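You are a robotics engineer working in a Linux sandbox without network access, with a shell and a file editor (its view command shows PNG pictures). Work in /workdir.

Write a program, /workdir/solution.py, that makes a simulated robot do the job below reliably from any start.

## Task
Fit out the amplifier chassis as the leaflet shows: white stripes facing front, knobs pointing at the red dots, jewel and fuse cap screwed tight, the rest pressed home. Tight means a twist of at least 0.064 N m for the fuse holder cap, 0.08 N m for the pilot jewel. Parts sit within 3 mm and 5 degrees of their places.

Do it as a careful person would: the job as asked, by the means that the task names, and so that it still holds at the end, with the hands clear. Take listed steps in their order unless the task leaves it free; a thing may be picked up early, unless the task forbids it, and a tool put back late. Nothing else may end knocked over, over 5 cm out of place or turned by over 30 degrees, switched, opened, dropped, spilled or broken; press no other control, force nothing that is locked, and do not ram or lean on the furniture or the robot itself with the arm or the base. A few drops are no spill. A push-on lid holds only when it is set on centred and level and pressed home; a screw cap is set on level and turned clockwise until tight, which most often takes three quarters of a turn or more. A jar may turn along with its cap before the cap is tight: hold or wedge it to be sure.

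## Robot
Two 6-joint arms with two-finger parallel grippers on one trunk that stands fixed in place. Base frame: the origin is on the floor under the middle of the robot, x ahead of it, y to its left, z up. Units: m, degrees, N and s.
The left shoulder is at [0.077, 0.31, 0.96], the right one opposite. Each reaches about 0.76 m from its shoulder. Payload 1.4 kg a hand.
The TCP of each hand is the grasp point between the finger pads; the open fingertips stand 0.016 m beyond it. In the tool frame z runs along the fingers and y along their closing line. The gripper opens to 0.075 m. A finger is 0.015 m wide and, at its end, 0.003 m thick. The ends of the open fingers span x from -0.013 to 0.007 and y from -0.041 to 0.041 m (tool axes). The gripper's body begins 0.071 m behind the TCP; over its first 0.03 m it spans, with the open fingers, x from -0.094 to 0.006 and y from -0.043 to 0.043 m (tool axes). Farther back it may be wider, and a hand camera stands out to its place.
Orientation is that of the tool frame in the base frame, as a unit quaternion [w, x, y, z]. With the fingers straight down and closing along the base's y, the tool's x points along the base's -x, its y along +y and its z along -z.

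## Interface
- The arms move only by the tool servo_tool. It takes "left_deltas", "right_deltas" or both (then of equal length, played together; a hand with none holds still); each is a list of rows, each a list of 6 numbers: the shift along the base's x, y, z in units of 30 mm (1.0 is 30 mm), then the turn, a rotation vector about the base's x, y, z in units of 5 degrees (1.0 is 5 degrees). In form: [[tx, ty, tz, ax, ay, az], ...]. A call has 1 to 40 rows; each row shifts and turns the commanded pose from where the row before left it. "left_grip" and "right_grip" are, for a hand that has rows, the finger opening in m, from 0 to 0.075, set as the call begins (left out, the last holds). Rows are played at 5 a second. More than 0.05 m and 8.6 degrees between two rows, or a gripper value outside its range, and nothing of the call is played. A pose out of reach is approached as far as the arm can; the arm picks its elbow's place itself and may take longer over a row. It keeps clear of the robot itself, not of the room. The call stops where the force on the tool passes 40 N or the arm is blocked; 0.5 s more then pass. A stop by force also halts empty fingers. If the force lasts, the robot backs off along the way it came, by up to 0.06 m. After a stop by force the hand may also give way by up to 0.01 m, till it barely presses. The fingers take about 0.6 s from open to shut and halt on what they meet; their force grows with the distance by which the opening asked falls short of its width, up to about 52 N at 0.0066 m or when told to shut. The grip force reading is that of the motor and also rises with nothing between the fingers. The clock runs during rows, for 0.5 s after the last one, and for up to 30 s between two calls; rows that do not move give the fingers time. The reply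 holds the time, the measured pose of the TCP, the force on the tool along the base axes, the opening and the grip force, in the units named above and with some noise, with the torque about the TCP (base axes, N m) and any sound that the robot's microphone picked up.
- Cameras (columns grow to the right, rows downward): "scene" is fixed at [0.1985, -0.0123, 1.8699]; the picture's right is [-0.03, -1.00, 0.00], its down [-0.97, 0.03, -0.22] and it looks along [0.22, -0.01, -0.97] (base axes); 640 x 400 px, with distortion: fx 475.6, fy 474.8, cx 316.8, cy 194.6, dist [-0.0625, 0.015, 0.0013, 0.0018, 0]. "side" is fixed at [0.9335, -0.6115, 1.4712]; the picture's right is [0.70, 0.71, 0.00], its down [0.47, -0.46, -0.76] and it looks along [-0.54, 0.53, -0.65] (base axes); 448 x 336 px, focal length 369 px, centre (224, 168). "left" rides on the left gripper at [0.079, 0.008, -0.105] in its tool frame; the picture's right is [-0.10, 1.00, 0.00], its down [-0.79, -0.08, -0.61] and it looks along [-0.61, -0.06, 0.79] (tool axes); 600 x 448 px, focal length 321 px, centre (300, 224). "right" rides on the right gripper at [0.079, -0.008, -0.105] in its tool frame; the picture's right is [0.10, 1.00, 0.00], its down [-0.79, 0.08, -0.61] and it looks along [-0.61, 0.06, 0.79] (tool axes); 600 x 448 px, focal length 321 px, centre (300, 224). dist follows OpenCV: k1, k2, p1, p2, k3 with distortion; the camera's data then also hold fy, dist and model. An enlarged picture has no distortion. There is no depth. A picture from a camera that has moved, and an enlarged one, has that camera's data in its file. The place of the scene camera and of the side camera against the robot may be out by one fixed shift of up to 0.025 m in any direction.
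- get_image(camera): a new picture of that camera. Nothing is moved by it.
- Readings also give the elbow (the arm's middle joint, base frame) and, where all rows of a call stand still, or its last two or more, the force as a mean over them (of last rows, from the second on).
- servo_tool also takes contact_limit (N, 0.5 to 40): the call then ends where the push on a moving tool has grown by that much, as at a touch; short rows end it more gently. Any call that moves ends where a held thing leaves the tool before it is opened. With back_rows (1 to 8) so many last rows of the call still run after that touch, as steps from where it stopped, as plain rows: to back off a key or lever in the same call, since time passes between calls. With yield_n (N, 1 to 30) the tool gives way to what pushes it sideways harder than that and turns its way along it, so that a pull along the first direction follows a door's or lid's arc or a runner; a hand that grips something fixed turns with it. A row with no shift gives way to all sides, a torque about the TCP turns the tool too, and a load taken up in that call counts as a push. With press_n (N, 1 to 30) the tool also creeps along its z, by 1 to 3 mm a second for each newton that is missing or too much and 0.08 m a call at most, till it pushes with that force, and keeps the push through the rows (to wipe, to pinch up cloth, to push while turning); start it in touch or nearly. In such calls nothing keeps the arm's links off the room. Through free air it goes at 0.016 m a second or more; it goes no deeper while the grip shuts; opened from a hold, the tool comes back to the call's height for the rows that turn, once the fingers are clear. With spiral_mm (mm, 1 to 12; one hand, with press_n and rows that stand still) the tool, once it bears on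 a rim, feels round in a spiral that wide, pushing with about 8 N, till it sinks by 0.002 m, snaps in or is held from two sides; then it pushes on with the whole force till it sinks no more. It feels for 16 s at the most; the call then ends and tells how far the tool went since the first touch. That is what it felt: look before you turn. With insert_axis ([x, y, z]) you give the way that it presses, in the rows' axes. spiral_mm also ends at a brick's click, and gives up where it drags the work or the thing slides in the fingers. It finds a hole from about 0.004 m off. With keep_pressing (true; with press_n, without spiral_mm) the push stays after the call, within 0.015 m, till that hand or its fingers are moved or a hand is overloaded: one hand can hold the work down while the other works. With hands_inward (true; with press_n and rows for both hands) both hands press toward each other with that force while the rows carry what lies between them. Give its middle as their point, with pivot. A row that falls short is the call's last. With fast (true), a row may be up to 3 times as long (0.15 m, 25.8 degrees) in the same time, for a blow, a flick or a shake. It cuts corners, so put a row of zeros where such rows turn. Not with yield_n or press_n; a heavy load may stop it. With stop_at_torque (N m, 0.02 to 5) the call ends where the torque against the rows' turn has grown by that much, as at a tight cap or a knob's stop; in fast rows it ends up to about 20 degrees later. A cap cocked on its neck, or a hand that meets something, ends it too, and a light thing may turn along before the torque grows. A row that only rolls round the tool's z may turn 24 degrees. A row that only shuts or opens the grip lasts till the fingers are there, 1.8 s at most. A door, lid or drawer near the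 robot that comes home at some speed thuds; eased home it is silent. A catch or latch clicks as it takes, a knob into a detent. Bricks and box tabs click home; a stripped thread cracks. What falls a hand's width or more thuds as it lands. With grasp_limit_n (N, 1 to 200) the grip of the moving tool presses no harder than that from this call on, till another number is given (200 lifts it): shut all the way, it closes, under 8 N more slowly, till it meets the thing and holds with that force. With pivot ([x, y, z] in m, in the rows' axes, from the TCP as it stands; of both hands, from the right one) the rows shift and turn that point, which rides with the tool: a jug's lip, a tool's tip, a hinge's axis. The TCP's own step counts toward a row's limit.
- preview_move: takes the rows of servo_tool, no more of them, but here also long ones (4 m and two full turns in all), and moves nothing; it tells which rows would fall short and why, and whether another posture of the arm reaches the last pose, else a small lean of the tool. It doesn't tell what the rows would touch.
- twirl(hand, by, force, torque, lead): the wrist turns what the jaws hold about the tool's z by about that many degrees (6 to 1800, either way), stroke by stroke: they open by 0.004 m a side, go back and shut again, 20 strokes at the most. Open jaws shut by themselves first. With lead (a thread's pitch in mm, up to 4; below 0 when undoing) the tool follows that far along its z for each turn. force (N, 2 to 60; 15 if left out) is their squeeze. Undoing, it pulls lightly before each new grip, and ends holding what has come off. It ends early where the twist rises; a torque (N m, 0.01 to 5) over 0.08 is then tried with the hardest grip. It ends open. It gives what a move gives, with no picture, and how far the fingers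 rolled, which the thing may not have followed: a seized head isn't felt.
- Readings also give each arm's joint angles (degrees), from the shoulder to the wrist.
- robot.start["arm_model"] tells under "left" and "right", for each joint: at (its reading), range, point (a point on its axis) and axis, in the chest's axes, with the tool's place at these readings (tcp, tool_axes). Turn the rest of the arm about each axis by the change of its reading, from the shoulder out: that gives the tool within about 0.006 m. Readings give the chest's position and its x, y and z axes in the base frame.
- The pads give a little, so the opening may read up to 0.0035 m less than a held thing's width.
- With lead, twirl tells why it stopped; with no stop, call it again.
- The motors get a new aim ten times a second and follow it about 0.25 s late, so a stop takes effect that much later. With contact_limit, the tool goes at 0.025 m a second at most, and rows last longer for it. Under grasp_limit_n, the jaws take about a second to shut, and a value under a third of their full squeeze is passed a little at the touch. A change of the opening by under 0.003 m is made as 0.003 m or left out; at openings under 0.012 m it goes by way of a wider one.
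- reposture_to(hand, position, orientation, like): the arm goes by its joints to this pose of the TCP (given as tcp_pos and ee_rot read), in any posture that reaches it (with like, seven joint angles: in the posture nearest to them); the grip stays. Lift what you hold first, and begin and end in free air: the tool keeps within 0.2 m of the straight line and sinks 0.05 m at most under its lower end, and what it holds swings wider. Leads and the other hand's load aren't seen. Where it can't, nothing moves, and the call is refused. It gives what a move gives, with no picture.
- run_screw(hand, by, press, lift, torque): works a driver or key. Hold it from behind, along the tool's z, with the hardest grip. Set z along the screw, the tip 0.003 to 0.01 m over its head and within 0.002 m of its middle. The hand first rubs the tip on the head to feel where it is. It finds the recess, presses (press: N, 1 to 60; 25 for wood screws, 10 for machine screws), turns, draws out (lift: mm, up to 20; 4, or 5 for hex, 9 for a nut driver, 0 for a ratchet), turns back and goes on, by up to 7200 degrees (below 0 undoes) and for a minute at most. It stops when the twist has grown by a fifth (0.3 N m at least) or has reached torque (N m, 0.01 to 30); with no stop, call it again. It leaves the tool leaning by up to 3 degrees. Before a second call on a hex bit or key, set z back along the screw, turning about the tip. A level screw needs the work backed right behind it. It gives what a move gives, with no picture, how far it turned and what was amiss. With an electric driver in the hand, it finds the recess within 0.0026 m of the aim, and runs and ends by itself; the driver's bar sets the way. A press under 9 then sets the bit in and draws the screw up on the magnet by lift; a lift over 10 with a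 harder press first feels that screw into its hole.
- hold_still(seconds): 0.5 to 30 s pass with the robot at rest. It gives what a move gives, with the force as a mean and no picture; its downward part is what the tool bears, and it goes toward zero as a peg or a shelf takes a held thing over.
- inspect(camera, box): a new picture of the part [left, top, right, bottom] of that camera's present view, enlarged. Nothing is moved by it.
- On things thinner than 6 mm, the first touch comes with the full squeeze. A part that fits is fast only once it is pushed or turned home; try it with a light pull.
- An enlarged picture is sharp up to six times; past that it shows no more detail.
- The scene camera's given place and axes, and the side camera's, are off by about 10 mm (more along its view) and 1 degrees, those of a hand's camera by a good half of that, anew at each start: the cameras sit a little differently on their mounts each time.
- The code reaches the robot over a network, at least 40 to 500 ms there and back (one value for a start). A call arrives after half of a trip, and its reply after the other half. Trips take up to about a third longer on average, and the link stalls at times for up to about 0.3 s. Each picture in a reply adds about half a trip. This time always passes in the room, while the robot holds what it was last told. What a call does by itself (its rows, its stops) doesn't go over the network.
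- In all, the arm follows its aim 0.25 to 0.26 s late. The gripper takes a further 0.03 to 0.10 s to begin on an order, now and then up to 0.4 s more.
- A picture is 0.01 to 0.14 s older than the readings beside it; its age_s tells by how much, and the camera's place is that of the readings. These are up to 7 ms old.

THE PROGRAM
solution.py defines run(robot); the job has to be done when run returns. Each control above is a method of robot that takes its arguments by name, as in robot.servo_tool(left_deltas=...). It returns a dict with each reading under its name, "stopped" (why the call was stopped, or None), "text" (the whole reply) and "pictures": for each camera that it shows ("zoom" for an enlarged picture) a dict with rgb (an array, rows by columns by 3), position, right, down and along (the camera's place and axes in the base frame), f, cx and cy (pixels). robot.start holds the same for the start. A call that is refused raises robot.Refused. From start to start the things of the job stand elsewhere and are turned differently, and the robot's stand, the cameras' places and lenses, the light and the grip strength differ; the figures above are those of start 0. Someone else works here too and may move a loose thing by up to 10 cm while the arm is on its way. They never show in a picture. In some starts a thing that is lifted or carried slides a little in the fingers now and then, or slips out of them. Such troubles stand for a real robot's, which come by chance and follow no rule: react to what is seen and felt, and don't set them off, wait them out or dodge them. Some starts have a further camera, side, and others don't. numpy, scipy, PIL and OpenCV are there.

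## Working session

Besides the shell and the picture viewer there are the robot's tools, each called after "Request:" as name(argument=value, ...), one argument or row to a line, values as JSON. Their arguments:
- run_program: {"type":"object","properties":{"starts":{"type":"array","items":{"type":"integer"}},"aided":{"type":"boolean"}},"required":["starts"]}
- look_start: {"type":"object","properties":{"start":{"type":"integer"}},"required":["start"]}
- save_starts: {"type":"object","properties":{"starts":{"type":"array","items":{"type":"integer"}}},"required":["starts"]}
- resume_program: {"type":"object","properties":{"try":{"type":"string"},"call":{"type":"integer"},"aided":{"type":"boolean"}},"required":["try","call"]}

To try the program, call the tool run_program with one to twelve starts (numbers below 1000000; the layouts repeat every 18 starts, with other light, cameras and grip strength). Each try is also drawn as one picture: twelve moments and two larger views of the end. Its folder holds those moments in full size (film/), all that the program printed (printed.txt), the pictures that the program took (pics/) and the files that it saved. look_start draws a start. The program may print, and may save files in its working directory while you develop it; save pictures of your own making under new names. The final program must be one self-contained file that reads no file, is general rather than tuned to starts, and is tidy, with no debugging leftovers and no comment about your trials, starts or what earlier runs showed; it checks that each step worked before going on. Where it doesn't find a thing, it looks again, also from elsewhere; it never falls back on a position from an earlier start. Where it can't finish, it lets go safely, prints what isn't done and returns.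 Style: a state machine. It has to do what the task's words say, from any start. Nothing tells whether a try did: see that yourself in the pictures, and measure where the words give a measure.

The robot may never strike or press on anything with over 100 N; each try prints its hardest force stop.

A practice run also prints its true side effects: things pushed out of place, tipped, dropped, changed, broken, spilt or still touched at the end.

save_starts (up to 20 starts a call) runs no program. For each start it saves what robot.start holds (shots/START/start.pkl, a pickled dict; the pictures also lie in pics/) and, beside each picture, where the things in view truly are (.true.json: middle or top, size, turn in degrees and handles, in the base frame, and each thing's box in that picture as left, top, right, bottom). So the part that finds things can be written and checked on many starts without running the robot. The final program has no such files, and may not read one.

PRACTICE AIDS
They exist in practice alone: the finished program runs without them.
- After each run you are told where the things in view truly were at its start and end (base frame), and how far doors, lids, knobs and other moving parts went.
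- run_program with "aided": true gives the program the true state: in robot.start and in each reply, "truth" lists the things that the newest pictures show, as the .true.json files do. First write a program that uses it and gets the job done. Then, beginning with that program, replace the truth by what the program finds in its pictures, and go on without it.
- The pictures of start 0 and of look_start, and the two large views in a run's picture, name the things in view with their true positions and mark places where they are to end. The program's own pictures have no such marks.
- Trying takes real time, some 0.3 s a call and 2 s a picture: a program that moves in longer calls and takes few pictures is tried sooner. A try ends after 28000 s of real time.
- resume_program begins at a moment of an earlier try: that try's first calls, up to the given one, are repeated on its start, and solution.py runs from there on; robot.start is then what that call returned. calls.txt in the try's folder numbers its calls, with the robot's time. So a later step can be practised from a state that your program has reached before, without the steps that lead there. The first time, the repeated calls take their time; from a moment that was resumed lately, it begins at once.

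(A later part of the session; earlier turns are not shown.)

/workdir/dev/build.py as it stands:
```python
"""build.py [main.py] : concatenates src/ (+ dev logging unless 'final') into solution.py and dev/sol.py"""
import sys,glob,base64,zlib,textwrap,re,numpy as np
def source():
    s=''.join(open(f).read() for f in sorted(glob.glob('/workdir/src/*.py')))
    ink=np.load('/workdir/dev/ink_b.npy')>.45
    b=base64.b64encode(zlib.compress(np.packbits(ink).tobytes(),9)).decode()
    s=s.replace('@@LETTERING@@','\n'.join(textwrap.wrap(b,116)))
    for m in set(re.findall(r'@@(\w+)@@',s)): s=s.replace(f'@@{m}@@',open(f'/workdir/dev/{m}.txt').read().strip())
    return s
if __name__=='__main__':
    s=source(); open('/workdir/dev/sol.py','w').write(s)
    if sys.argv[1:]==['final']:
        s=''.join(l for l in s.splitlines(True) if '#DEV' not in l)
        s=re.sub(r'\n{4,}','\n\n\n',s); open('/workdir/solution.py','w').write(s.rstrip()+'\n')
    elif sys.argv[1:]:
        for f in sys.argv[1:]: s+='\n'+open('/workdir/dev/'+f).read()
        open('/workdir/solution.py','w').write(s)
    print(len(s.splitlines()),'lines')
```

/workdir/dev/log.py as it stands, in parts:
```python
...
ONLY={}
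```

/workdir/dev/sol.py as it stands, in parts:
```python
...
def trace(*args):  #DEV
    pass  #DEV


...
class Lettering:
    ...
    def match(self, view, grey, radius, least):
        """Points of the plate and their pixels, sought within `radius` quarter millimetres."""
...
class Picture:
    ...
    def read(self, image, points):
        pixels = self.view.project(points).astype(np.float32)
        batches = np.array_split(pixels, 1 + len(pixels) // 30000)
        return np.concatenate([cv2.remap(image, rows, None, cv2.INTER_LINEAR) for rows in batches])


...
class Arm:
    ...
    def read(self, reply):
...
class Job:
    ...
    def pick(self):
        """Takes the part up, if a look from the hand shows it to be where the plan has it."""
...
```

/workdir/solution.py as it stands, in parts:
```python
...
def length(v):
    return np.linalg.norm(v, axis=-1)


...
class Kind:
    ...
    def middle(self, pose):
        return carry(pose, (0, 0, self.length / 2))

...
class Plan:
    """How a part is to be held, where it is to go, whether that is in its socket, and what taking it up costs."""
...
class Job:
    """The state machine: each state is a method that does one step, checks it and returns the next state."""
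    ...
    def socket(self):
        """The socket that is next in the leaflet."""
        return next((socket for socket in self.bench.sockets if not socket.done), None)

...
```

```bash
cd /workdir && grep -B2 "held upside down" runs/0[345]*/trace.txt | grep "held tube\|bead" | sed -E 's/runs\///; s/\[.*ERR//' | cut -c1-130; python3 - <<'EOF'
import glob,re,numpy as np
held=[];pick=[]
for f in sorted(glob.glob('/workdir/runs/04[02]_*/trace.txt')+glob.glob('/workdir/runs/052_*/trace.txt')+glob.glob('/workdir/runs/03[89]_*/trace.txt')):
    L=open(f).read().splitlines()
    for i,l in enumerate(L):
        if l.startswith('  bead'):
            v=float(l.split()[1])
            if 'held' in L[i-1]: held.append(v)
            else:
                m=re.match(r'  refit tube shield \[ *(\S+) +(\S+).*ax \[(.*?)\] e(\S+) c(\S+).* (\d+)d',L[i+1])
                if m: pick.append((v,f.split('/')[-2],float(m[1]),float(m[2]),m[3],float(m[4]),float(m[5]),int(m[6])))
held=np.array(held); print('held',len(held),np.histogram(held,[-9,-1.5,-.6,-.05,.05,.6,1.5,9])[0])
v=np.array([p[0] for p in pick]); print('pick',len(v),np.histogram(v,[-9,-1.5,-.6,-.05,.05,.6,1.5,9])[0])
for p in pick:
    if p[0]<-.3 or p[-1]>90: print(p)
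EOF
awk '/#731 /{p=1} /#900 /{p=0} p' runs/052_start179/trace.txt | grep -E "^== |^plan|bead|refit tube|held|^!!|search tube" | cut -c1-150 | tail -32
```

```text
032_start48/trace.txt-  held tube shield  [ 0.2  0.  -0.8] tilt 2/1 yaw -87.0
032_start48/trace.txt-  bead -0.7
052_start179/trace.txt-  held tube shield  [ 1.4 -0.8  3. ] tilt 0/0 yaw -175.0
052_start179/trace.txt-  bead -2.0
052_start182/trace.txt-  held tube shield  [-13.1  -2.5 -19.8] tilt 3/20 yaw -113.0
052_start182/trace.txt-  bead -0.6
held 182 [ 1  0  2 24 28 79 48]
pick 232 [ 26   4   2   4   1   7 188]
(-3.4, '038_start128', -211.5, -47.4, '-0.49  0.87  0.07', 0.17, 0.62, 2)
(-2.7, '038_start132', -0.5, -317.9, '-0.64  0.76  0.05', 0.13, 0.64, 2)
(-3.3, '039_start137', 80.3, -307.4, '-0.69  0.72 -0.  ', 0.11, 0.55, 1)
(-3.6, '039_start137', -211.5, -148.8, ' 0.01  1.   -0.03', 0.14, 0.6, 4)
(-3.8, '039_start138', 20.3, -295.9, ' 0.27 -0.96 -0.01', 0.2, 0.69, 5)
(-3.5, '039_start139', -213.0, 3.0, ' 0.49  0.87 -0.01', 0.14, 0.63, 1)
(1.4, '039_start143', 92.9, -215.3, '-0.68  0.73  0.  ', 0.13, 0.6, 180)
(-3.6, '039_start145', 30.0, -225.6, '-0.05 -1.    0.09', 0.17, 0.68, 3)
(-1.8, '039_start147', 50.4, -364.7, '-0.94 -0.35  0.05', 0.27, 0.49, 4)
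(-3.1, '042_start161', 92.8, -214.3, '-0.66  0.75  0.06', 0.17, 0.6, 4)
(-3.3, '042_start162', 111.1, -336.1, '-0.81 -0.59  0.01', 0.18, 0.57, 0)
(-4.2, '042_start164', -210.6, 53.4, '0.5  0.87 0.04', 0.15, 0.63, 3)
(-1.5, '042_start165', 50.2, -365.3, '-0.93 -0.37  0.04', 0.21, 0.51, 5)
(-3.7, '042_start165', -203.3, -165.8, '-0.87 -0.48  0.08', 0.19, 0.69, 4)
(0.0, '042_start168', 58.2, -246.0, '-0.63 -0.26  0.73', 0.13, 0.22, 158)
(-0.1, '042_start168', -235.8, 290.5, '0.03 1.   0.  ', 0.11, 0.23, 179)
(-3.1, '042_start169', -207.9, -49.8, ' 0.5   0.87 -0.03', 0.18, 0.62, 1)
(-3.4, '042_start169', -205.4, -150.3, '-0.5   0.87  0.03', 0.06, 0.64, 2)
(-3.5, '042_start170', -212.1, -47.6, '0.5  0.86 0.  ', 0.09, 0.72, 0)
(-4.3, '052_start172', -158.9, -102.1, '-0.86 -0.51  0.01', 0.18, 0.7, 3)
(-4.1, '052_start173', 79.5, -308.4, '-0.67  0.74 -0.03', 0.15, 0.59, 2)
(-3.1, '052_start173', -163.8, -147.0, '-0.    1.    0.02', 0.15, 0.62, 4)
(-3.7, '052_start175', -161.3, -100.5, '-0.51  0.86  0.02', 0.11, 0.63, 3)
(-3.7, '052_start176', -164.9, -152.4, '-0.47  0.88 -0.01', 0.09, 0.68, 4)
(-3.6, '052_start176', -180.4, 52.1, '-0.    1.    0.07', 0.15, 0.65, 4)
(-1.3, '052_start179', -160.9, -0.2, ' 1.    0.01 -0.01', 0.15, 0.35, 177)
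(1.9, '052_start179', -157.9, -0.6, '-1.   -0.    0.02', 0.16, 0.48, 179)
(-1.3, '052_start179', -156.6, 2.7, ' 1.    0.01 -0.08', 0.07, 0.42, 179)
(2.0, '052_start179', -157.3, 1.9, '-1.   -0.01  0.  ', 0.11, 0.61, 178)
(-1.4, '052_start179', -166.5, 2.0, ' 1.    0.02 -0.07', 0.09, 0.2, 176)
(-1.6, '052_start180', 111.4, -336.2, '-0.8  -0.61 -0.  ', 0.25, 0.59, 1)
(-3.0, '052_start182', -159.8, -47.7, '-0.52  0.85  0.06', 0.12, 0.58, 4)
(-3.4, '052_start182', -162.8, -147.6, '-0.02  1.    0.07', 0.13, 0.59, 3)
(-2.8, '052_start182', -166.2, -131.6, '-0.52  0.85  0.08', 0.18, 0.65, 5)
(-3.1, '052_start182', -157.5, -100.6, '-0.5   0.87  0.04', 0.15, 0.68, 2)
== seat pointer knob #1329 t=2407
  held pointer knob [-64.   -9.9  44.6] ax [-0.01  0.02  1.  ] e0.47 c0.47 s0.91 moved [0.4 0.3 0.6] 2d ERR [-2.  -0.9  0.6] tilt 1/1 yaw -90.0
  held pointer knob [-61.5 -13.1  13.5] ax [ 0.02 -0.03  1.  ] e0.50 c0.33 s0.90 moved [0.3 0.2 0.1] 2d ERR [-2.5 -0.1  0.5] tilt 2/2 yaw -91.0
== fasten pointer knob #1347 t=2438
  held pointer knob [-61.6 -13.1  13.6] ax [ 0.04 -0.03  1.  ] e0.49 c0.21 s0.91 moved [-0.1  0.2  0.1] 1d ERR [-2.6 -0.1  0.6] tilt 3/2 yaw -91.0
  held off -0.1
== inspect pointer knob #1352 t=2446
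== tick_off pointer knob #1355 t=2449
== survey pointer knob #1355 t=2449
== choose pointer knob #1366 t=2462
plan pointer knob [ -64. -250.  -32.] right slant 21 tool [-4.  0. 25.] roll -0.03 start 0.46 total 1.05 direct
== pick pointer knob #1366 t=2462
== seat pointer knob #1375 t=2482
  held pointer knob [-63.8 -73.9  45.5] ax [0.03 0.   1.  ] e0.32 c0.43 s0.86 moved [-0.   0.1  0.7] 2d ERR [-2.8 -0.9  0.5] tilt 1/1 yaw -90.0
  held pointer knob [-61.9 -74.1  13.3] ax [-0.01  0.    1.  ] e0.48 c0.45 s0.88 moved [ 0.8  0.2 -0.5] 1d ERR [-2.9 -0.1 -0.7] tilt 1/2 yaw -91.0
== fasten pointer knob #1393 t=2512
  held pointer knob [-61.6 -74.1  13.2] ax [-0.02 -0.    1.  ] e0.46 c0.37 s0.89 moved [ 0.2  0.2 -0. ] 0d ERR [-2.6 -0.1 -0.8] tilt 1/2 yaw -91.0
  held off -0.2
== inspect pointer knob #1399 t=2523
== tick_off pointer knob #1402 t=2525
== survey pointer knob #1402 t=2525
== choose pointer knob #1413 t=2538
plan pointer knob [ -72. -369.  -33.] right slant 14 tool [-2.  0. 26.] roll 0.00 start 0.48 total 1.04 direct
== pick pointer knob #1413 t=2538
== seat pointer knob #1423 t=2559
  held pointer knob [ -60.7 -135.    43.4] ax [-0.02 -0.    1.  ] e0.48 c0.57 s0.84 moved [0.5 0.3 0.1] 1d ERR [-1.7 -1.  -0.6] tilt 1/0 yaw -90.0
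  held pointer knob [ -61.4 -137.    12.9] ax [ 0.02 -0.01  1.  ] e0.43 c0.45 s0.84 moved [0.1 0.3 0.2] 1d ERR [-1.4  0.  -0.1] tilt 1/0 yaw -91.0
== fasten pointer knob #1437 t=2583
  held pointer knob [ -62.1 -137.1   13.5] ax [0.04 0.   1.  ] e0.39 c0.67 s0.84 moved [-0.8  0.1  0.7] 1d ERR [-2.1 -0.1  0.5] tilt 2/0 yaw -91.0
  held off 0.0
== inspect pointer knob #1443 t=2594
== tick_off pointer knob #1446 t=2596
```

```bash
cd /workdir && python3 - <<'EOF'
import glob,re,numpy as np
for f in sorted(glob.glob('/workdir/runs/0[345]*_*/trace.txt')):
    L=open(f).read().splitlines()
    for i,l in enumerate(L):
        if l.startswith('  bead') and 'held' not in L[i-1]:
            m=re.match(r'  refit tube shield \[ *(\S+) +(\S+).*ax \[(.*?)\] e(\S+) c(\S+).* (\d+)d ERR \[(.*?)\]',L[i+1])
            if m and abs(float(m[3].split()[0]))>.95 and float(m[1])<-140: print(f.split('/')[-2],l.strip(),m[1],m[2],m[3],m[4],m[5],m[6],m[7])
EOF
n=$(grep -n "== survey tube shield #731" runs/052_start179/trace.txt | cut -d: -f1); sed -n "$n,+330p" runs/052_start179/trace.txt | grep -E "^== (pick|seat|put|look|drag)|^plan|bead|refit tube|seen tube|held|^!!|search tube|gone tube" | cut -c1-150 | awk '/pilot bulb/{exit} {print}' | uniq | tail -50
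```

```text
032_start48 bead -0.1 -211.3 -311.9 -1.   -0.03  0.02 0.08 -0.18 1 -209.3 -205.9  -60.9
032_start48 bead 3.7 -211.1 -319.  1.    0.02 -0.03 0.15 -0.13 1 -209.1 -213.   -60.4
032_start48 bead 3.6 -211. -319.3  1.    0.03 -0.04 0.15 -0.14 1 -209.  -213.3  -60.3
033_start49 bead 3.2 -182.5 -27.4 -1.   -0.04  0.04 0.18 0.66 2 -0.5  0.6  0.7
034_start109 bead 4.7 -249.4 -95.6  0.99  0.1  -0.01 0.22 0.70 0 -0.4  0.4  0.9
038_start125 bead 1.8 -172.8 0.3 -0.98 -0.07 -0.16 0.10 0.44 14 1.2 1.3 5.3
038_start125 bead 0.0 -179.7 -2.1 -1.   -0.02 -0.   0.16 0.00 10 -5.7 -1.1  0.5
038_start125 bead 0.0 -180.3 -1.5 -1.   -0.02 -0.   0.16 -0.04 0 -6.3 -0.5  0.5
039_start143 bead 1.6 -200.4 -508.6 -0.96  0.28  0.   0.14 0.50 2  0.6  0.4 -0.5
039_start143 bead 1.9 -169.3 -3.9 -1.    0.04 -0.   0.27 0.54 3 -1.3  1.1  0.6
042_start161 bead 1.8 -173.2 -1.4 -1.   -0.   -0.02 0.31 0.52 3 -0.2 -0.4  0.1
052_start179 bead -1.3 -160.9 -0.2  1.    0.01 -0.01 0.15 0.35 177 -3.9 -0.2  0.8
052_start179 bead 1.9 -157.9 -0.6 -1.   -0.    0.02 0.16 0.48 179 -0.9 -0.6  1.2
052_start179 bead 1.9 -158. -0.6 -1.    0.    0.02 0.16 0.45 0 -1.  -0.6  1.2
052_start179 bead -1.3 -156.6 2.7  1.    0.01 -0.08 0.07 0.42 179 0.4 0.7 2.8
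052_start179 bead 2.0 -157.3 1.9 -1.   -0.01  0.   0.11 0.61 178 -0.3 -0.1  0.5
052_start179 bead -1.4 -166.5 2.  1.    0.02 -0.07 0.09 0.20 176 -9.5 -0.   2.7
052_start179 bead 2.0 -156.3 1.4 -1.   -0.01  0.01 0.16 0.49 4  0.7 -0.6  0.7
== look_around tube shield #786 t=1362
  search tube shield none
== look_around tube shield #790 t=1377
  search tube shield none
== look_around tube shield #794 t=1389
  search tube shield none
== look_around tube shield #798 t=1400
  search tube shield [126.3 172.2 -43.3] ax [-0.17 -0.98  0.04] e0.26 c0.74 s0.75 ERR [128.3 152.2 -75.3] tilt 88/0 yaw 37.0
  refit tube shield [127.8 175.  -43.5] ax [ 0.01 -1.    0.03] e0.16 c0.71 s0.79 moved [ 1.4  2.8 -0.1] 10d ERR [129.8 155.  -75.5] tilt 88/0 yaw 37.0
  seen tube shield [127.8 174.9 -43.8] ax [ 0.01 -1.    0.03] e0.17 c0.71 s0.79 moved [ 0.1 -0.  -0.4] 0d ERR [129.8 154.9 -75.8] tilt 88/0 yaw 37.0
== drag tube shield #803 t=1413
  bead 0.0
  refit tube shield [127.4 172.1 -44.4] ax [-0.12 -0.99 -0.  ] e0.08 c0.77 s0.71 moved [-0.4 -2.9 -0.9] 8d ERR [129.4 152.1 -76.4] tilt 90/0 yaw 37.0
  seen tube shield [127.  172.2 -44.8] ax [-0.12 -0.99 -0.01] e0.11 c0.80 s0.58 moved [-0.4  0.1 -0.4] 1d ERR [129.  152.2 -76.8] tilt 91/0 yaw 37.0
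== drag tube shield #805 t=1419
  search tube shield none
== look_around tube shield #814 t=1428
  search tube shield [-155.     1.5  -43.5] ax [-0.99  0.15 -0.03] e0.26 c0.50 s0.41 ERR [ 2.  -0.5  1.5] tilt 92/90 yaw -89.0
  refit tube shield [-155.7   -1.3  -43.5] ax [ 1.   -0.04  0.03] e0.16 c0.57 s0.75 moved [-0.7 -2.8 -0.1] 180d ERR [ 1.3 -3.3  1.5] tilt 88/90 yaw -8
  seen tube shield [-157.3   -0.8  -43.9] ax [ 1.   -0.04  0.03] e0.19 c0.59 s0.73 moved [-1.6  0.5 -0.3] 0d ERR [-0.3 -2.8  1.1] tilt 88/90 yaw -89.0
plan tube shield [-156.   -1.  -44.] right slant 90 tool [-6.  0. 12.] roll -0.00 start 0.27 total 3.65 via [-160. -150.  -45.] [-0.5  0.9  0. ]
== pick tube shield #817 t=1454
  bead 2.0
  refit tube shield [-157.3    1.9  -44.5] ax [-1.   -0.01  0.  ] e0.11 c0.61 s1.00 moved [-1.6  3.2 -0.9] 178d ERR [-0.3 -0.1  0.5] tilt 90/90 yaw -8
  seen tube shield [-157.6    2.   -44.7] ax [-1.   -0.01  0.02] e0.22 c0.61 s1.00 moved [-0.4  0.1 -0.2] 2d ERR [-0.6  0.   0.3] tilt 89/90 yaw -89.0
plan tube shield [-157.    2.  -44.] right slant 42 tool [-4.  0. 44.] roll -0.00 start 0.40 total 1.05 direct
== pick tube shield #819 t=1461
  bead -1.4
  refit tube shield [-166.5    2.   -42.3] ax [ 1.    0.02 -0.07] e0.09 c0.20 s1.00 moved [-9.2  0.   2.2] 176d ERR [-9.5 -0.   2.7] tilt 94/90 yaw -8
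  seen tube shield [-165.4    1.6  -40.8] ax [ 0.99  0.05 -0.12] e0.14 c-0.07 s0.99 moved [ 1.1 -0.3  1.5] 3d ERR [-8.4 -0.4  4.2] tilt 97/90 yaw -89.
  search tube shield [-183.     4.1  -27. ] ax [0. 0. 1.] e0.12 c0.43 s1.00 ERR [-26.    2.1  18. ] tilt 0/90 yaw -89.0
  refit tube shield [-182.1    4.1  -27. ] ax [0. 0. 1.] e0.04 c0.42 s1.00 moved [ 0.9 -0.   0. ] 0d ERR [-25.1   2.1  18. ] tilt 0/90 yaw -89.0
  seen tube shield [-182.3    4.1  -27.1] ax [0.01 0.   1.  ] e0.05 c0.42 s1.00 moved [-0.2  0.  -0.1] 1d ERR [-25.3   2.1  17.9] tilt 0/90 yaw -89.0
  search tube shield [-147.2    6.1  -27. ] ax [ 0.  0. -1.] e0.11 c0.30 s1.00 ERR [ 9.8  4.1 18. ] tilt 180/90 yaw -89.0
  refit tube shield [-148.1    4.6  -27. ] ax [-0.  0.  1.] e0.05 c0.41 s1.00 moved [-0.8 -1.5  0. ] 0d ERR [ 8.9  2.6 18. ] tilt 0/90 yaw -89.0
  seen tube shield [-148.2    4.6  -27. ] ax [0. 0. 1.] e0.05 c0.40 s1.00 moved [-0.1 -0.  -0. ] 1d ERR [ 8.8  2.6 18. ] tilt 0/90 yaw -89.0
  search tube shield none
== look_around tube shield #846 t=1472
  search tube shield [-128.9   -7.6  -25.2] ax [-0.61 -0.03  0.79] e0.14 c0.29 s1.00 ERR [28.1 -9.6 19.8] tilt 38/90 yaw -89.0
  refit tube shield [-156.5    1.1  -42.7] ax [-1.   -0.01 -0.06] e0.27 c0.61 s1.00 moved [-27.6   8.7 -17.5] 55d ERR [ 0.5 -0.9  2.3] tilt 93/90 yaw 
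  seen tube shield [-156.4    1.4  -44.4] ax [-1.   -0.   -0.06] e0.29 c0.59 s1.00 moved [ 0.1  0.3 -1.6] 1d ERR [ 0.6 -0.6  0.6] tilt 93/90 yaw -89.0
plan tube shield [-157.    1.  -43.] right slant 42 tool [-4.  0. 44.] roll -0.00 start 0.24 total 0.89 direct
== pick tube shield #849 t=1544
  bead 2.0
  refit tube shield [-156.3    1.4  -44.3] ax [-1.   -0.01  0.01] e0.16 c0.49 s1.00 moved [ 0.2  0.3 -1.6] 4d ERR [ 0.7 -0.6  0.7] tilt 90/90 yaw -89.
  seen tube shield [-157.5    2.2  -46.1] ax [-1.   -0.01 -0.01] e0.42 c0.27 s1.00 moved [-1.1  0.7 -1.8] 1d ERR [-0.5  0.2 -1.1] tilt 91/90 yaw -89.0
== seat tube shield #859 t=1562
  held tube shield [  -2.1 -105.1  110.2] ax [-0.01 -0.01  1.  ] e0.27 c0.43 s1.00 moved [-0.6 -1.1 -2.5] 1d ERR [ 0.9 -1.1 -0.8] tilt 1/1 yaw -175.0
  bead 0.7
  held tube shield [  -3.2 -105.7   39.6] ax [0. 0. 1.] e0.27 c0.49 s0.99 moved [-0.1  0.   0.8] 1d ERR [ 0.8  0.3 -0.4] tilt 0/1 yaw -175.0
```

```bash
cd /workdir && cp solution.py dev/final_053_candidate.py && cat > dev/one_shield.py <<'EOF'
for s in range(0, 400): ONLY[s] = [6]
_plan_carry = plan_carry
def plan_carry(arms, grasps, parts, socket, bench):
    near = [p for p in parts if p.handled] or [min(parts, key=lambda p: length(p.kind.middle(p.pose)[:2] - (.093, -.215)))]
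    return _plan_carry(arms, grasps, near, socket, bench)
CYCLES = []
def seat(self):
    CYCLES.append(1)
    self.plan = Plan(self.hold, self.hold.part.taken_from)
    if len(CYCLES) > 1: self.socket.done = True
    return self.put_down
Job.seat = seat
PATIENCE = 40
EOF
python3 dev/build.py log.py one_shield.py
```

```text
2672 lines
```

Request:
run_program(
  starts=[179,125,143,161],
  aided=true,
)

```text
start 179: the program ran to its end; ended at 225 s after 126 calls; force stops 0; side effects: ta shield0 is still touched; picture: runs/053_start179/film.png
truly, at the start (base frame, m): rectifier tube middle [0.6, 0.386, 0.758], turned -25.0 degrees; power tube middle [0.666, 0.196, 0.756], turned 80.0 degrees; power tube middle [0.503, 0.21, 0.791], turned -90.0 degrees; preamp tube middle [0.496, 0.363, 0.75], turned 166.0 degrees; preamp tube middle [0.332, 0.187, 0.75], turned 168.0 degrees; preamp tube middle [0.375, 0.372, 0.75], turned 93.0 degrees; tube shield middle [0.678, -0.265, 0.754], turned -140.0 degrees; tube shield middle [0.572, -0.326, 0.77], turned -96.0 degrees; tube shield middle [0.384, -0.559, 0.754], turned -108.0 degrees; can capacitor middle [0.503, 0.3, 0.786], turned -90.0 degrees; pilot bulb middle [0.456, -0.376, 0.76], turned -94.0 degrees; fuse holder cap middle [0.382, -0.312, 0.766], turned 124.0 degrees; pilot jewel middle [0.395, -0.397, 0.772], turned -94.0 degrees; pointer knob middle [0.524, -0.3, 0.765], turned -94.0 degrees; pointer knob middle [0.52, -0.36, 0.765], turned -94.0 degrees; pointer knob middle [0.516, -0.42, 0.765], turned -94.0 degrees
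truly, at the end (base frame, m): rectifier tube middle [0.6, 0.386, 0.758], turned -25.0 degrees; power tube middle [0.666, 0.196, 0.756], turned 80.0 degrees; power tube middle [0.503, 0.21, 0.791], turned -90.0 degrees; preamp tube middle [0.496, 0.363, 0.75], turned 166.0 degrees; preamp tube middle [0.332, 0.187, 0.75], turned 168.0 degrees; preamp tube middle [0.375, 0.372, 0.75], turned 93.0 degrees; tube shield middle [0.425, -0.203, 0.785], turned -149.0 degrees; tube shield middle [0.572, -0.326, 0.77], turned -96.0 degrees; tube shield middle [0.384, -0.559, 0.754], turned -108.0 degrees; can capacitor middle [0.503, 0.3, 0.786], turned -90.0 degrees; pilot bulb middle [0.456, -0.376, 0.76], turned -94.0 degrees; fuse holder cap middle [0.382, -0.312, 0.766], turned 124.0 degrees; pilot jewel middle [0.395, -0.397, 0.772], turned -94.0 degrees; pointer knob middle [0.524, -0.3, 0.765], turned -94.0 degrees; pointer knob middle [0.52, -0.36, 0.765], turned -94.0 degrees; pointer knob middle [0.516, -0.42, 0.765], turned -94.0 degrees
", line 2654, in run
    try: job.run()
         ~~~~~~~^^
  File "solution.py", line 2145, in run
    self.finish()
    ~~~~~~~~~~~^^
  File "solution.py", line 2593, in finish
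    state = state()
  File "solution.py", line 2573, in recover
    x, y, z = socket.kind.middle(hold.pose) - UP * socket.kind.length / 2
              ^^^^^^^^^^^
AttributeError: 'NoneType' object has no attribute 'kind'

start 125: the program ran to its end; ended at 211 s after 125 calls; force stops 0; side effects: ta shield0 is still touched; picture: runs/053_start125/film.png
truly, at the start (base frame, m): rectifier tube middle [0.6, 0.386, 0.758], turned -25.0 degrees; power tube middle [0.666, 0.196, 0.756], turned 80.0 degrees; power tube middle [0.503, 0.21, 0.791], turned -90.0 degrees; preamp tube middle [0.496, 0.363, 0.75], turned 166.0 degrees; preamp tube middle [0.332, 0.187, 0.75], turned 168.0 degrees; preamp tube middle [0.375, 0.372, 0.75], turned 93.0 degrees; tube shield middle [0.678, -0.265, 0.754], turned -140.0 degrees; tube shield middle [0.572, -0.326, 0.77], turned -96.0 degrees; tube shield middle [0.384, -0.559, 0.754], turned -108.0 degrees; can capacitor middle [0.503, 0.3, 0.786], turned -90.0 degrees; fuse holder cap middle [0.382, -0.312, 0.766], turned 124.0 degrees; pilot jewel middle [0.395, -0.397, 0.772], turned -94.0 degrees; pointer knob middle [0.524, -0.3, 0.765], turned -94.0 degrees; pointer knob middle [0.52, -0.36, 0.765], turned -94.0 degrees; pointer knob middle [0.516, -0.42, 0.765], turned -94.0 degrees; tube board middle [0.488, 0.255, 0.749], turned -90.0 degrees
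truly, at the end (base frame, m): mains fuse middle [0.462, -0.296, 0.761], turned -94.0 degrees; rectifier tube middle [0.6, 0.386, 0.758], turned -25.0 degrees; power tube middle [0.666, 0.196, 0.756], turned 80.0 degrees; power tube middle [0.503, 0.21, 0.791], turned -90.0 degrees; preamp tube middle [0.496, 0.363, 0.75], turned 166.0 degrees; preamp tube middle [0.332, 0.187, 0.75], turned 168.0 degrees; preamp tube middle [0.375, 0.372, 0.75], turned 93.0 degrees; tube shield middle [0.43, -0.2, 0.784], turned -147.0 degrees; tube shield middle [0.572, -0.326, 0.77], turned -96.0 degrees; tube shield middle [0.384, -0.559, 0.754], turned -108.0 degrees; can capacitor middle [0.503, 0.3, 0.786], turned -90.0 degrees; fuse holder cap middle [0.382, -0.312, 0.766], turned 124.0 degrees; pilot jewel middle [0.395, -0.397, 0.772], turned -94.0 degrees; pointer knob middle [0.524, -0.3, 0.765], turned -94.0 degrees; pointer knob middle [0.52, -0.36, 0.765], turned -94.0 degrees; pointer knob middle [0.516, -0.42, 0.765], turned -94.0 degrees
", line 2654, in run
    try: job.run()
         ~~~~~~~^^
  File "solution.py", line 2145, in run
    self.finish()
    ~~~~~~~~~~~^^
  File "solution.py", line 2593, in finish
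    state = state()
  File "solution.py", line 2573, in recover
    x, y, z = socket.kind.middle(hold.pose) - UP * socket.kind.length / 2
              ^^^^^^^^^^^
AttributeError: 'NoneType' object has no attribute 'kind'

start 143: the program ran to its end; ended at 222 s after 141 calls; force stops 0; side effects: ta shield0 is still touched; picture: runs/053_start143/film.png
truly, at the start (base frame, m): rectifier tube middle [0.6, 0.386, 0.758], turned -25.0 degrees; power tube middle [0.666, 0.196, 0.756], turned 80.0 degrees; power tube middle [0.503, 0.21, 0.791], turned -90.0 degrees; preamp tube middle [0.496, 0.363, 0.75], turned 166.0 degrees; preamp tube middle [0.332, 0.187, 0.75], turned 168.0 degrees; preamp tube middle [0.375, 0.372, 0.75], turned 93.0 degrees; tube shield middle [0.678, -0.265, 0.754], turned -140.0 degrees; tube shield middle [0.572, -0.326, 0.77], turned -96.0 degrees; tube shield middle [0.384, -0.559, 0.754], turned -108.0 degrees; can capacitor middle [0.503, 0.3, 0.786], turned -90.0 degrees; pilot bulb middle [0.456, -0.376, 0.76], turned -94.0 degrees; fuse holder cap middle [0.382, -0.312, 0.766], turned 124.0 degrees; pilot jewel middle [0.395, -0.397, 0.772], turned -94.0 degrees; pointer knob middle [0.524, -0.3, 0.765], turned -94.0 degrees; pointer knob middle [0.52, -0.36, 0.765], turned -94.0 degrees; pointer knob middle [0.516, -0.42, 0.765], turned -94.0 degrees
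truly, at the end (base frame, m): rectifier tube middle [0.6, 0.386, 0.758], turned -25.0 degrees; power tube middle [0.666, 0.196, 0.756], turned 80.0 degrees; power tube middle [0.503, 0.21, 0.791], turned -90.0 degrees; preamp tube middle [0.496, 0.363, 0.75], turned 166.0 degrees; preamp tube middle [0.332, 0.187, 0.75], turned 168.0 degrees; preamp tube middle [0.375, 0.372, 0.75], turned 93.0 degrees; tube shield middle [0.425, -0.15, 0.783], turned -16.0 degrees; tube shield middle [0.572, -0.326, 0.77], turned -96.0 degrees; tube shield middle [0.384, -0.559, 0.754], turned -108.0 degrees; can capacitor middle [0.503, 0.3, 0.786], turned -90.0 degrees; fuse holder cap middle [0.382, -0.312, 0.766], turned 124.0 degrees; pilot jewel middle [0.395, -0.397, 0.772], turned -94.0 degrees; pointer knob middle [0.524, -0.3, 0.765], turned -94.0 degrees; pointer knob middle [0.52, -0.36, 0.765], turned -94.0 degrees; pointer knob middle [0.516, -0.42, 0.765], turned -94.0 degrees; amplifier chassis middle [0.585, -0.05, 0.8], turned -90.0 degrees
", line 2654, in run
    try: job.run()
         ~~~~~~~^^
  File "solution.py", line 2145, in run
    self.finish()
    ~~~~~~~~~~~^^
  File "solution.py", line 2593, in finish
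    state = state()
  File "solution.py", line 2573, in recover
    x, y, z = socket.kind.middle(hold.pose) - UP * socket.kind.length / 2
              ^^^^^^^^^^^
AttributeError: 'NoneType' object has no attribute 'kind'

start 161: the program ran to its end; ended at 193 s after 125 calls; force stops 0; side effects: ta shield0 is still touched; picture: runs/053_start161/film.png
truly, at the start (base frame, m): mains fuse middle [0.462, -0.296, 0.761], turned -94.0 degrees; rectifier tube middle [0.6, 0.386, 0.758], turned -25.0 degrees; power tube middle [0.666, 0.196, 0.756], turned 80.0 degrees; power tube middle [0.503, 0.21, 0.791], turned -90.0 degrees; preamp tube middle [0.496, 0.363, 0.75], turned 166.0 degrees; preamp tube middle [0.332, 0.187, 0.75], turned 168.0 degrees; preamp tube middle [0.375, 0.372, 0.75], turned 93.0 degrees; tube shield middle [0.678, -0.265, 0.754], turned -140.0 degrees; tube shield middle [0.572, -0.326, 0.77], turned -96.0 degrees; tube shield middle [0.384, -0.559, 0.754], turned -108.0 degrees; can capacitor middle [0.503, 0.3, 0.786], turned -90.0 degrees; pilot bulb middle [0.456, -0.376, 0.76], turned -94.0 degrees; fuse holder cap middle [0.382, -0.312, 0.766], turned 124.0 degrees; pilot jewel middle [0.395, -0.397, 0.772], turned -94.0 degrees; pointer knob middle [0.524, -0.3, 0.765], turned -94.0 degrees; pointer knob middle [0.52, -0.36, 0.765], turned -94.0 degrees
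truly, at the end (base frame, m): mains fuse middle [0.462, -0.296, 0.761], turned -94.0 degrees; rectifier tube middle [0.6, 0.386, 0.758], turned -25.0 degrees; power tube middle [0.666, 0.196, 0.756], turned 80.0 degrees; power tube middle [0.503, 0.21, 0.791], turned -90.0 degrees; preamp tube middle [0.496, 0.363, 0.75], turned 166.0 degrees; preamp tube middle [0.332, 0.187, 0.75], turned 168.0 degrees; preamp tube middle [0.375, 0.372, 0.75], turned 93.0 degrees; tube shield middle [0.426, -0.203, 0.786], turned -149.0 degrees; tube shield middle [0.572, -0.326, 0.77], turned -96.0 degrees; tube shield middle [0.384, -0.559, 0.754], turned -108.0 degrees; can capacitor middle [0.503, 0.3, 0.786], turned -90.0 degrees; fuse holder cap middle [0.382, -0.312, 0.766], turned 124.0 degrees; pilot jewel middle [0.395, -0.397, 0.772], turned -94.0 degrees; pointer knob middle [0.524, -0.3, 0.765], turned -94.0 degrees; pointer knob middle [0.52, -0.36, 0.765], turned -94.0 degrees; pointer knob middle [0.516, -0.42, 0.765], turned -94.0 degrees
", line 2654, in run
    try: job.run()
         ~~~~~~~^^
  File "solution.py", line 2145, in run
    self.finish()
    ~~~~~~~~~~~^^
  File "solution.py", line 2593, in finish
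    state = state()
  File "solution.py", line 2573, in recover
    x, y, z = socket.kind.middle(hold.pose) - UP * socket.kind.length / 2
              ^^^^^^^^^^^
AttributeError: 'NoneType' object has no attribute 'kind'
```

```bash
cd /workdir; ls; ls runs | tail -20
```

```text
dev
pics
runs
shots
solution.py
src
start0
048_start161
049_start161
050_start161
051_start168
052_start172
052_start173
052_start174
052_start175
052_start176
052_start177
052_start178
052_start179
052_start180
052_start181
052_start182
052_start183
053_start125
053_start143
053_start161
053_start179
```

```bash
cd /workdir; for d in runs/053_start*; do echo "== $d"; ls $d | head; grep -n '^!!\|>>>' $d/trace.txt | head -20 | cut -c1-200; done
```

```text
== runs/053_start125
calls.txt
film
film.png
map114.jpg
map57.jpg
map88.jpg
pics
printed.txt
records.pkl
solution.py
== runs/053_start143
calls.txt
film
film.png
map131.jpg
map59.jpg
map91.jpg
pics
printed.txt
records.pkl
solution.py
== runs/053_start161
calls.txt
film
film.png
map56.jpg
pics
printed.txt
records.pkl
solution.py
trace.txt
== runs/053_start179
calls.txt
film
film.png
map57.jpg
pics
printed.txt
records.pkl
solution.py
trace.txt
```

```bash
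cd /workdir; python3 dev/build.py final; cmp solution.py dev/final_053_candidate.py && echo same; wc -l solution.py; for d in runs/053_start*; do echo "== $d"; cut -c1-200 $d/trace.txt | tail -22; done
```

```text
2553 lines
same
2553 solution.py
== runs/053_start125
  seen tube shield [-153.7 -146.   -41.2] ax [-0.54  0.84  0.03] e0.27 c0.61 s1.00 moved [-0.5  1.3  2.1] 1d ERR [0.3 3.  2.8] tilt 88/90 yaw -147.0
    approach 36 off [-0.3  2.1  1.  -0.2 -0.2  0.1]
    approach 23 off [ 0.5  0.   1.9  0.1 -0.1  0.1]
    approach 11 off [ 0.5  0.6  0.3  0.2 -0.3  0.1]
    approach 0 off [ 0.7 -0.8  0.   0.  -0.   0.1]
  grip 25.9 of 26.8 off [ 0.1 -1.1 -1.7 -0.1  0.2 -0.3]
== seat tube shield #125 t=211
Traceback (most recent call last):
  File "solution.py", line 2654, in run
    try: job.run()
         ~~~~~~~^^
  File "solution.py", line 2145, in run
    self.finish()
    ~~~~~~~~~~~^^
  File "solution.py", line 2593, in finish
    state = state()
  File "solution.py", line 2573, in recover
    x, y, z = socket.kind.middle(hold.pose) - UP * socket.kind.length / 2
              ^^^^^^^^^^^
AttributeError: 'NoneType' object has no attribute 'kind'

END 125 211.3 cpu 75
== runs/053_start143
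  seen tube shield [-157.1  -97.7  -42.3] ax [ 0.28  0.96 -0.01] e0.29 c0.34 s1.00 moved [-0.4  0.3  1.7] 1d ERR [-0.1  1.3  1.7] tilt 90/90 yaw -16.0
    approach 36 off [-1.4  0.9 -0.6 -0.5  0.2  0. ]
    approach 23 off [ 0.9  0.8  3.4  0.3 -0.4  0. ]
    approach 11 off [ 0.5 -0.1  0.6  0.2 -0.3 -0. ]
    approach 0 off [-0.   1.7 -0.1  0.2 -0.3 -0. ]
  grip 26.2 of 26.8 off [-0.7 -0.8 -1.1 -0.   0.6 -0. ]
== seat tube shield #141 t=222
Traceback (most recent call last):
  File "solution.py", line 2654, in run
    try: job.run()
         ~~~~~~~^^
  File "solution.py", line 2145, in run
    self.finish()
    ~~~~~~~~~~~^^
  File "solution.py", line 2593, in finish
    state = state()
  File "solution.py", line 2573, in recover
    x, y, z = socket.kind.middle(hold.pose) - UP * socket.kind.length / 2
              ^^^^^^^^^^^
AttributeError: 'NoneType' object has no attribute 'kind'

END 141 221.9 cpu 83
== runs/053_start161
  seen tube shield [-160.2 -153.8  -46.7] ax [-0.51  0.86  0.01] e0.23 c0.67 s1.00 moved [ 0.5 -0.6 -2.9] 1d ERR [-0.2 -0.8 -1.7] tilt 89/90 yaw -149.0
    approach 36 off [ 0.3  1.6  2.  -0.  -0.2  0.2]
    approach 23 off [-1.2 -0.8 -0.5 -0.1  0.3 -0.3]
    approach 11 off [ 1.   1.1  0.5  0.3 -0.2  0.1]
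    approach 0 off [-0.7  1.6  1.   0.3 -0.2  0.1]
  grip 26.0 of 26.8 off [ 2.1  2.3  1.   0.2 -0.5  0.2]
== seat tube shield #125 t=193
Traceback (most recent call last):
  File "solution.py", line 2654, in run
    try: job.run()
         ~~~~~~~^^
  File "solution.py", line 2145, in run
    self.finish()
    ~~~~~~~~~~~^^
  File "solution.py", line 2593, in finish
    state = state()
  File "solution.py", line 2573, in recover
    x, y, z = socket.kind.middle(hold.pose) - UP * socket.kind.length / 2
              ^^^^^^^^^^^
AttributeError: 'NoneType' object has no attribute 'kind'

END 125 192.8 cpu 69
== runs/053_start179
  seen tube shield [-160.7 -149.2  -41.7] ax [-0.52  0.85 -0.01] e0.26 c0.60 s1.00 moved [-1.1  2.2  1.7] 2d ERR [-0.7  2.8  3.3] tilt 91/90 yaw -149.0
    approach 36 off [-0.4  0.5 -0.1  0.4  0.2 -0.1]
    approach 23 off [-0.3  2.7  1.2 -0.  -0.4  0.3]
    approach 11 off [-0.2  0.   0.8 -0.2  0.  -0.1]
    approach 0 off [-0.1 -0.1  0.6  0.1 -0.2 -0.1]
  grip 26.0 of 26.8 off [-0.5 -0.3  0.6 -0.1  0.1 -0. ]
== seat tube shield #126 t=225
Traceback (most recent call last):
  File "solution.py", line 2654, in run
    try: job.run()
         ~~~~~~~^^
  File "solution.py", line 2145, in run
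    self.finish()
    ~~~~~~~~~~~^^
  File "solution.py", line 2593, in finish
    state = state()
  File "solution.py", line 2573, in recover
    x, y, z = socket.kind.middle(hold.pose) - UP * socket.kind.length / 2
              ^^^^^^^^^^^
AttributeError: 'NoneType' object has no attribute 'kind'

END 126 224.9 cpu 68
```

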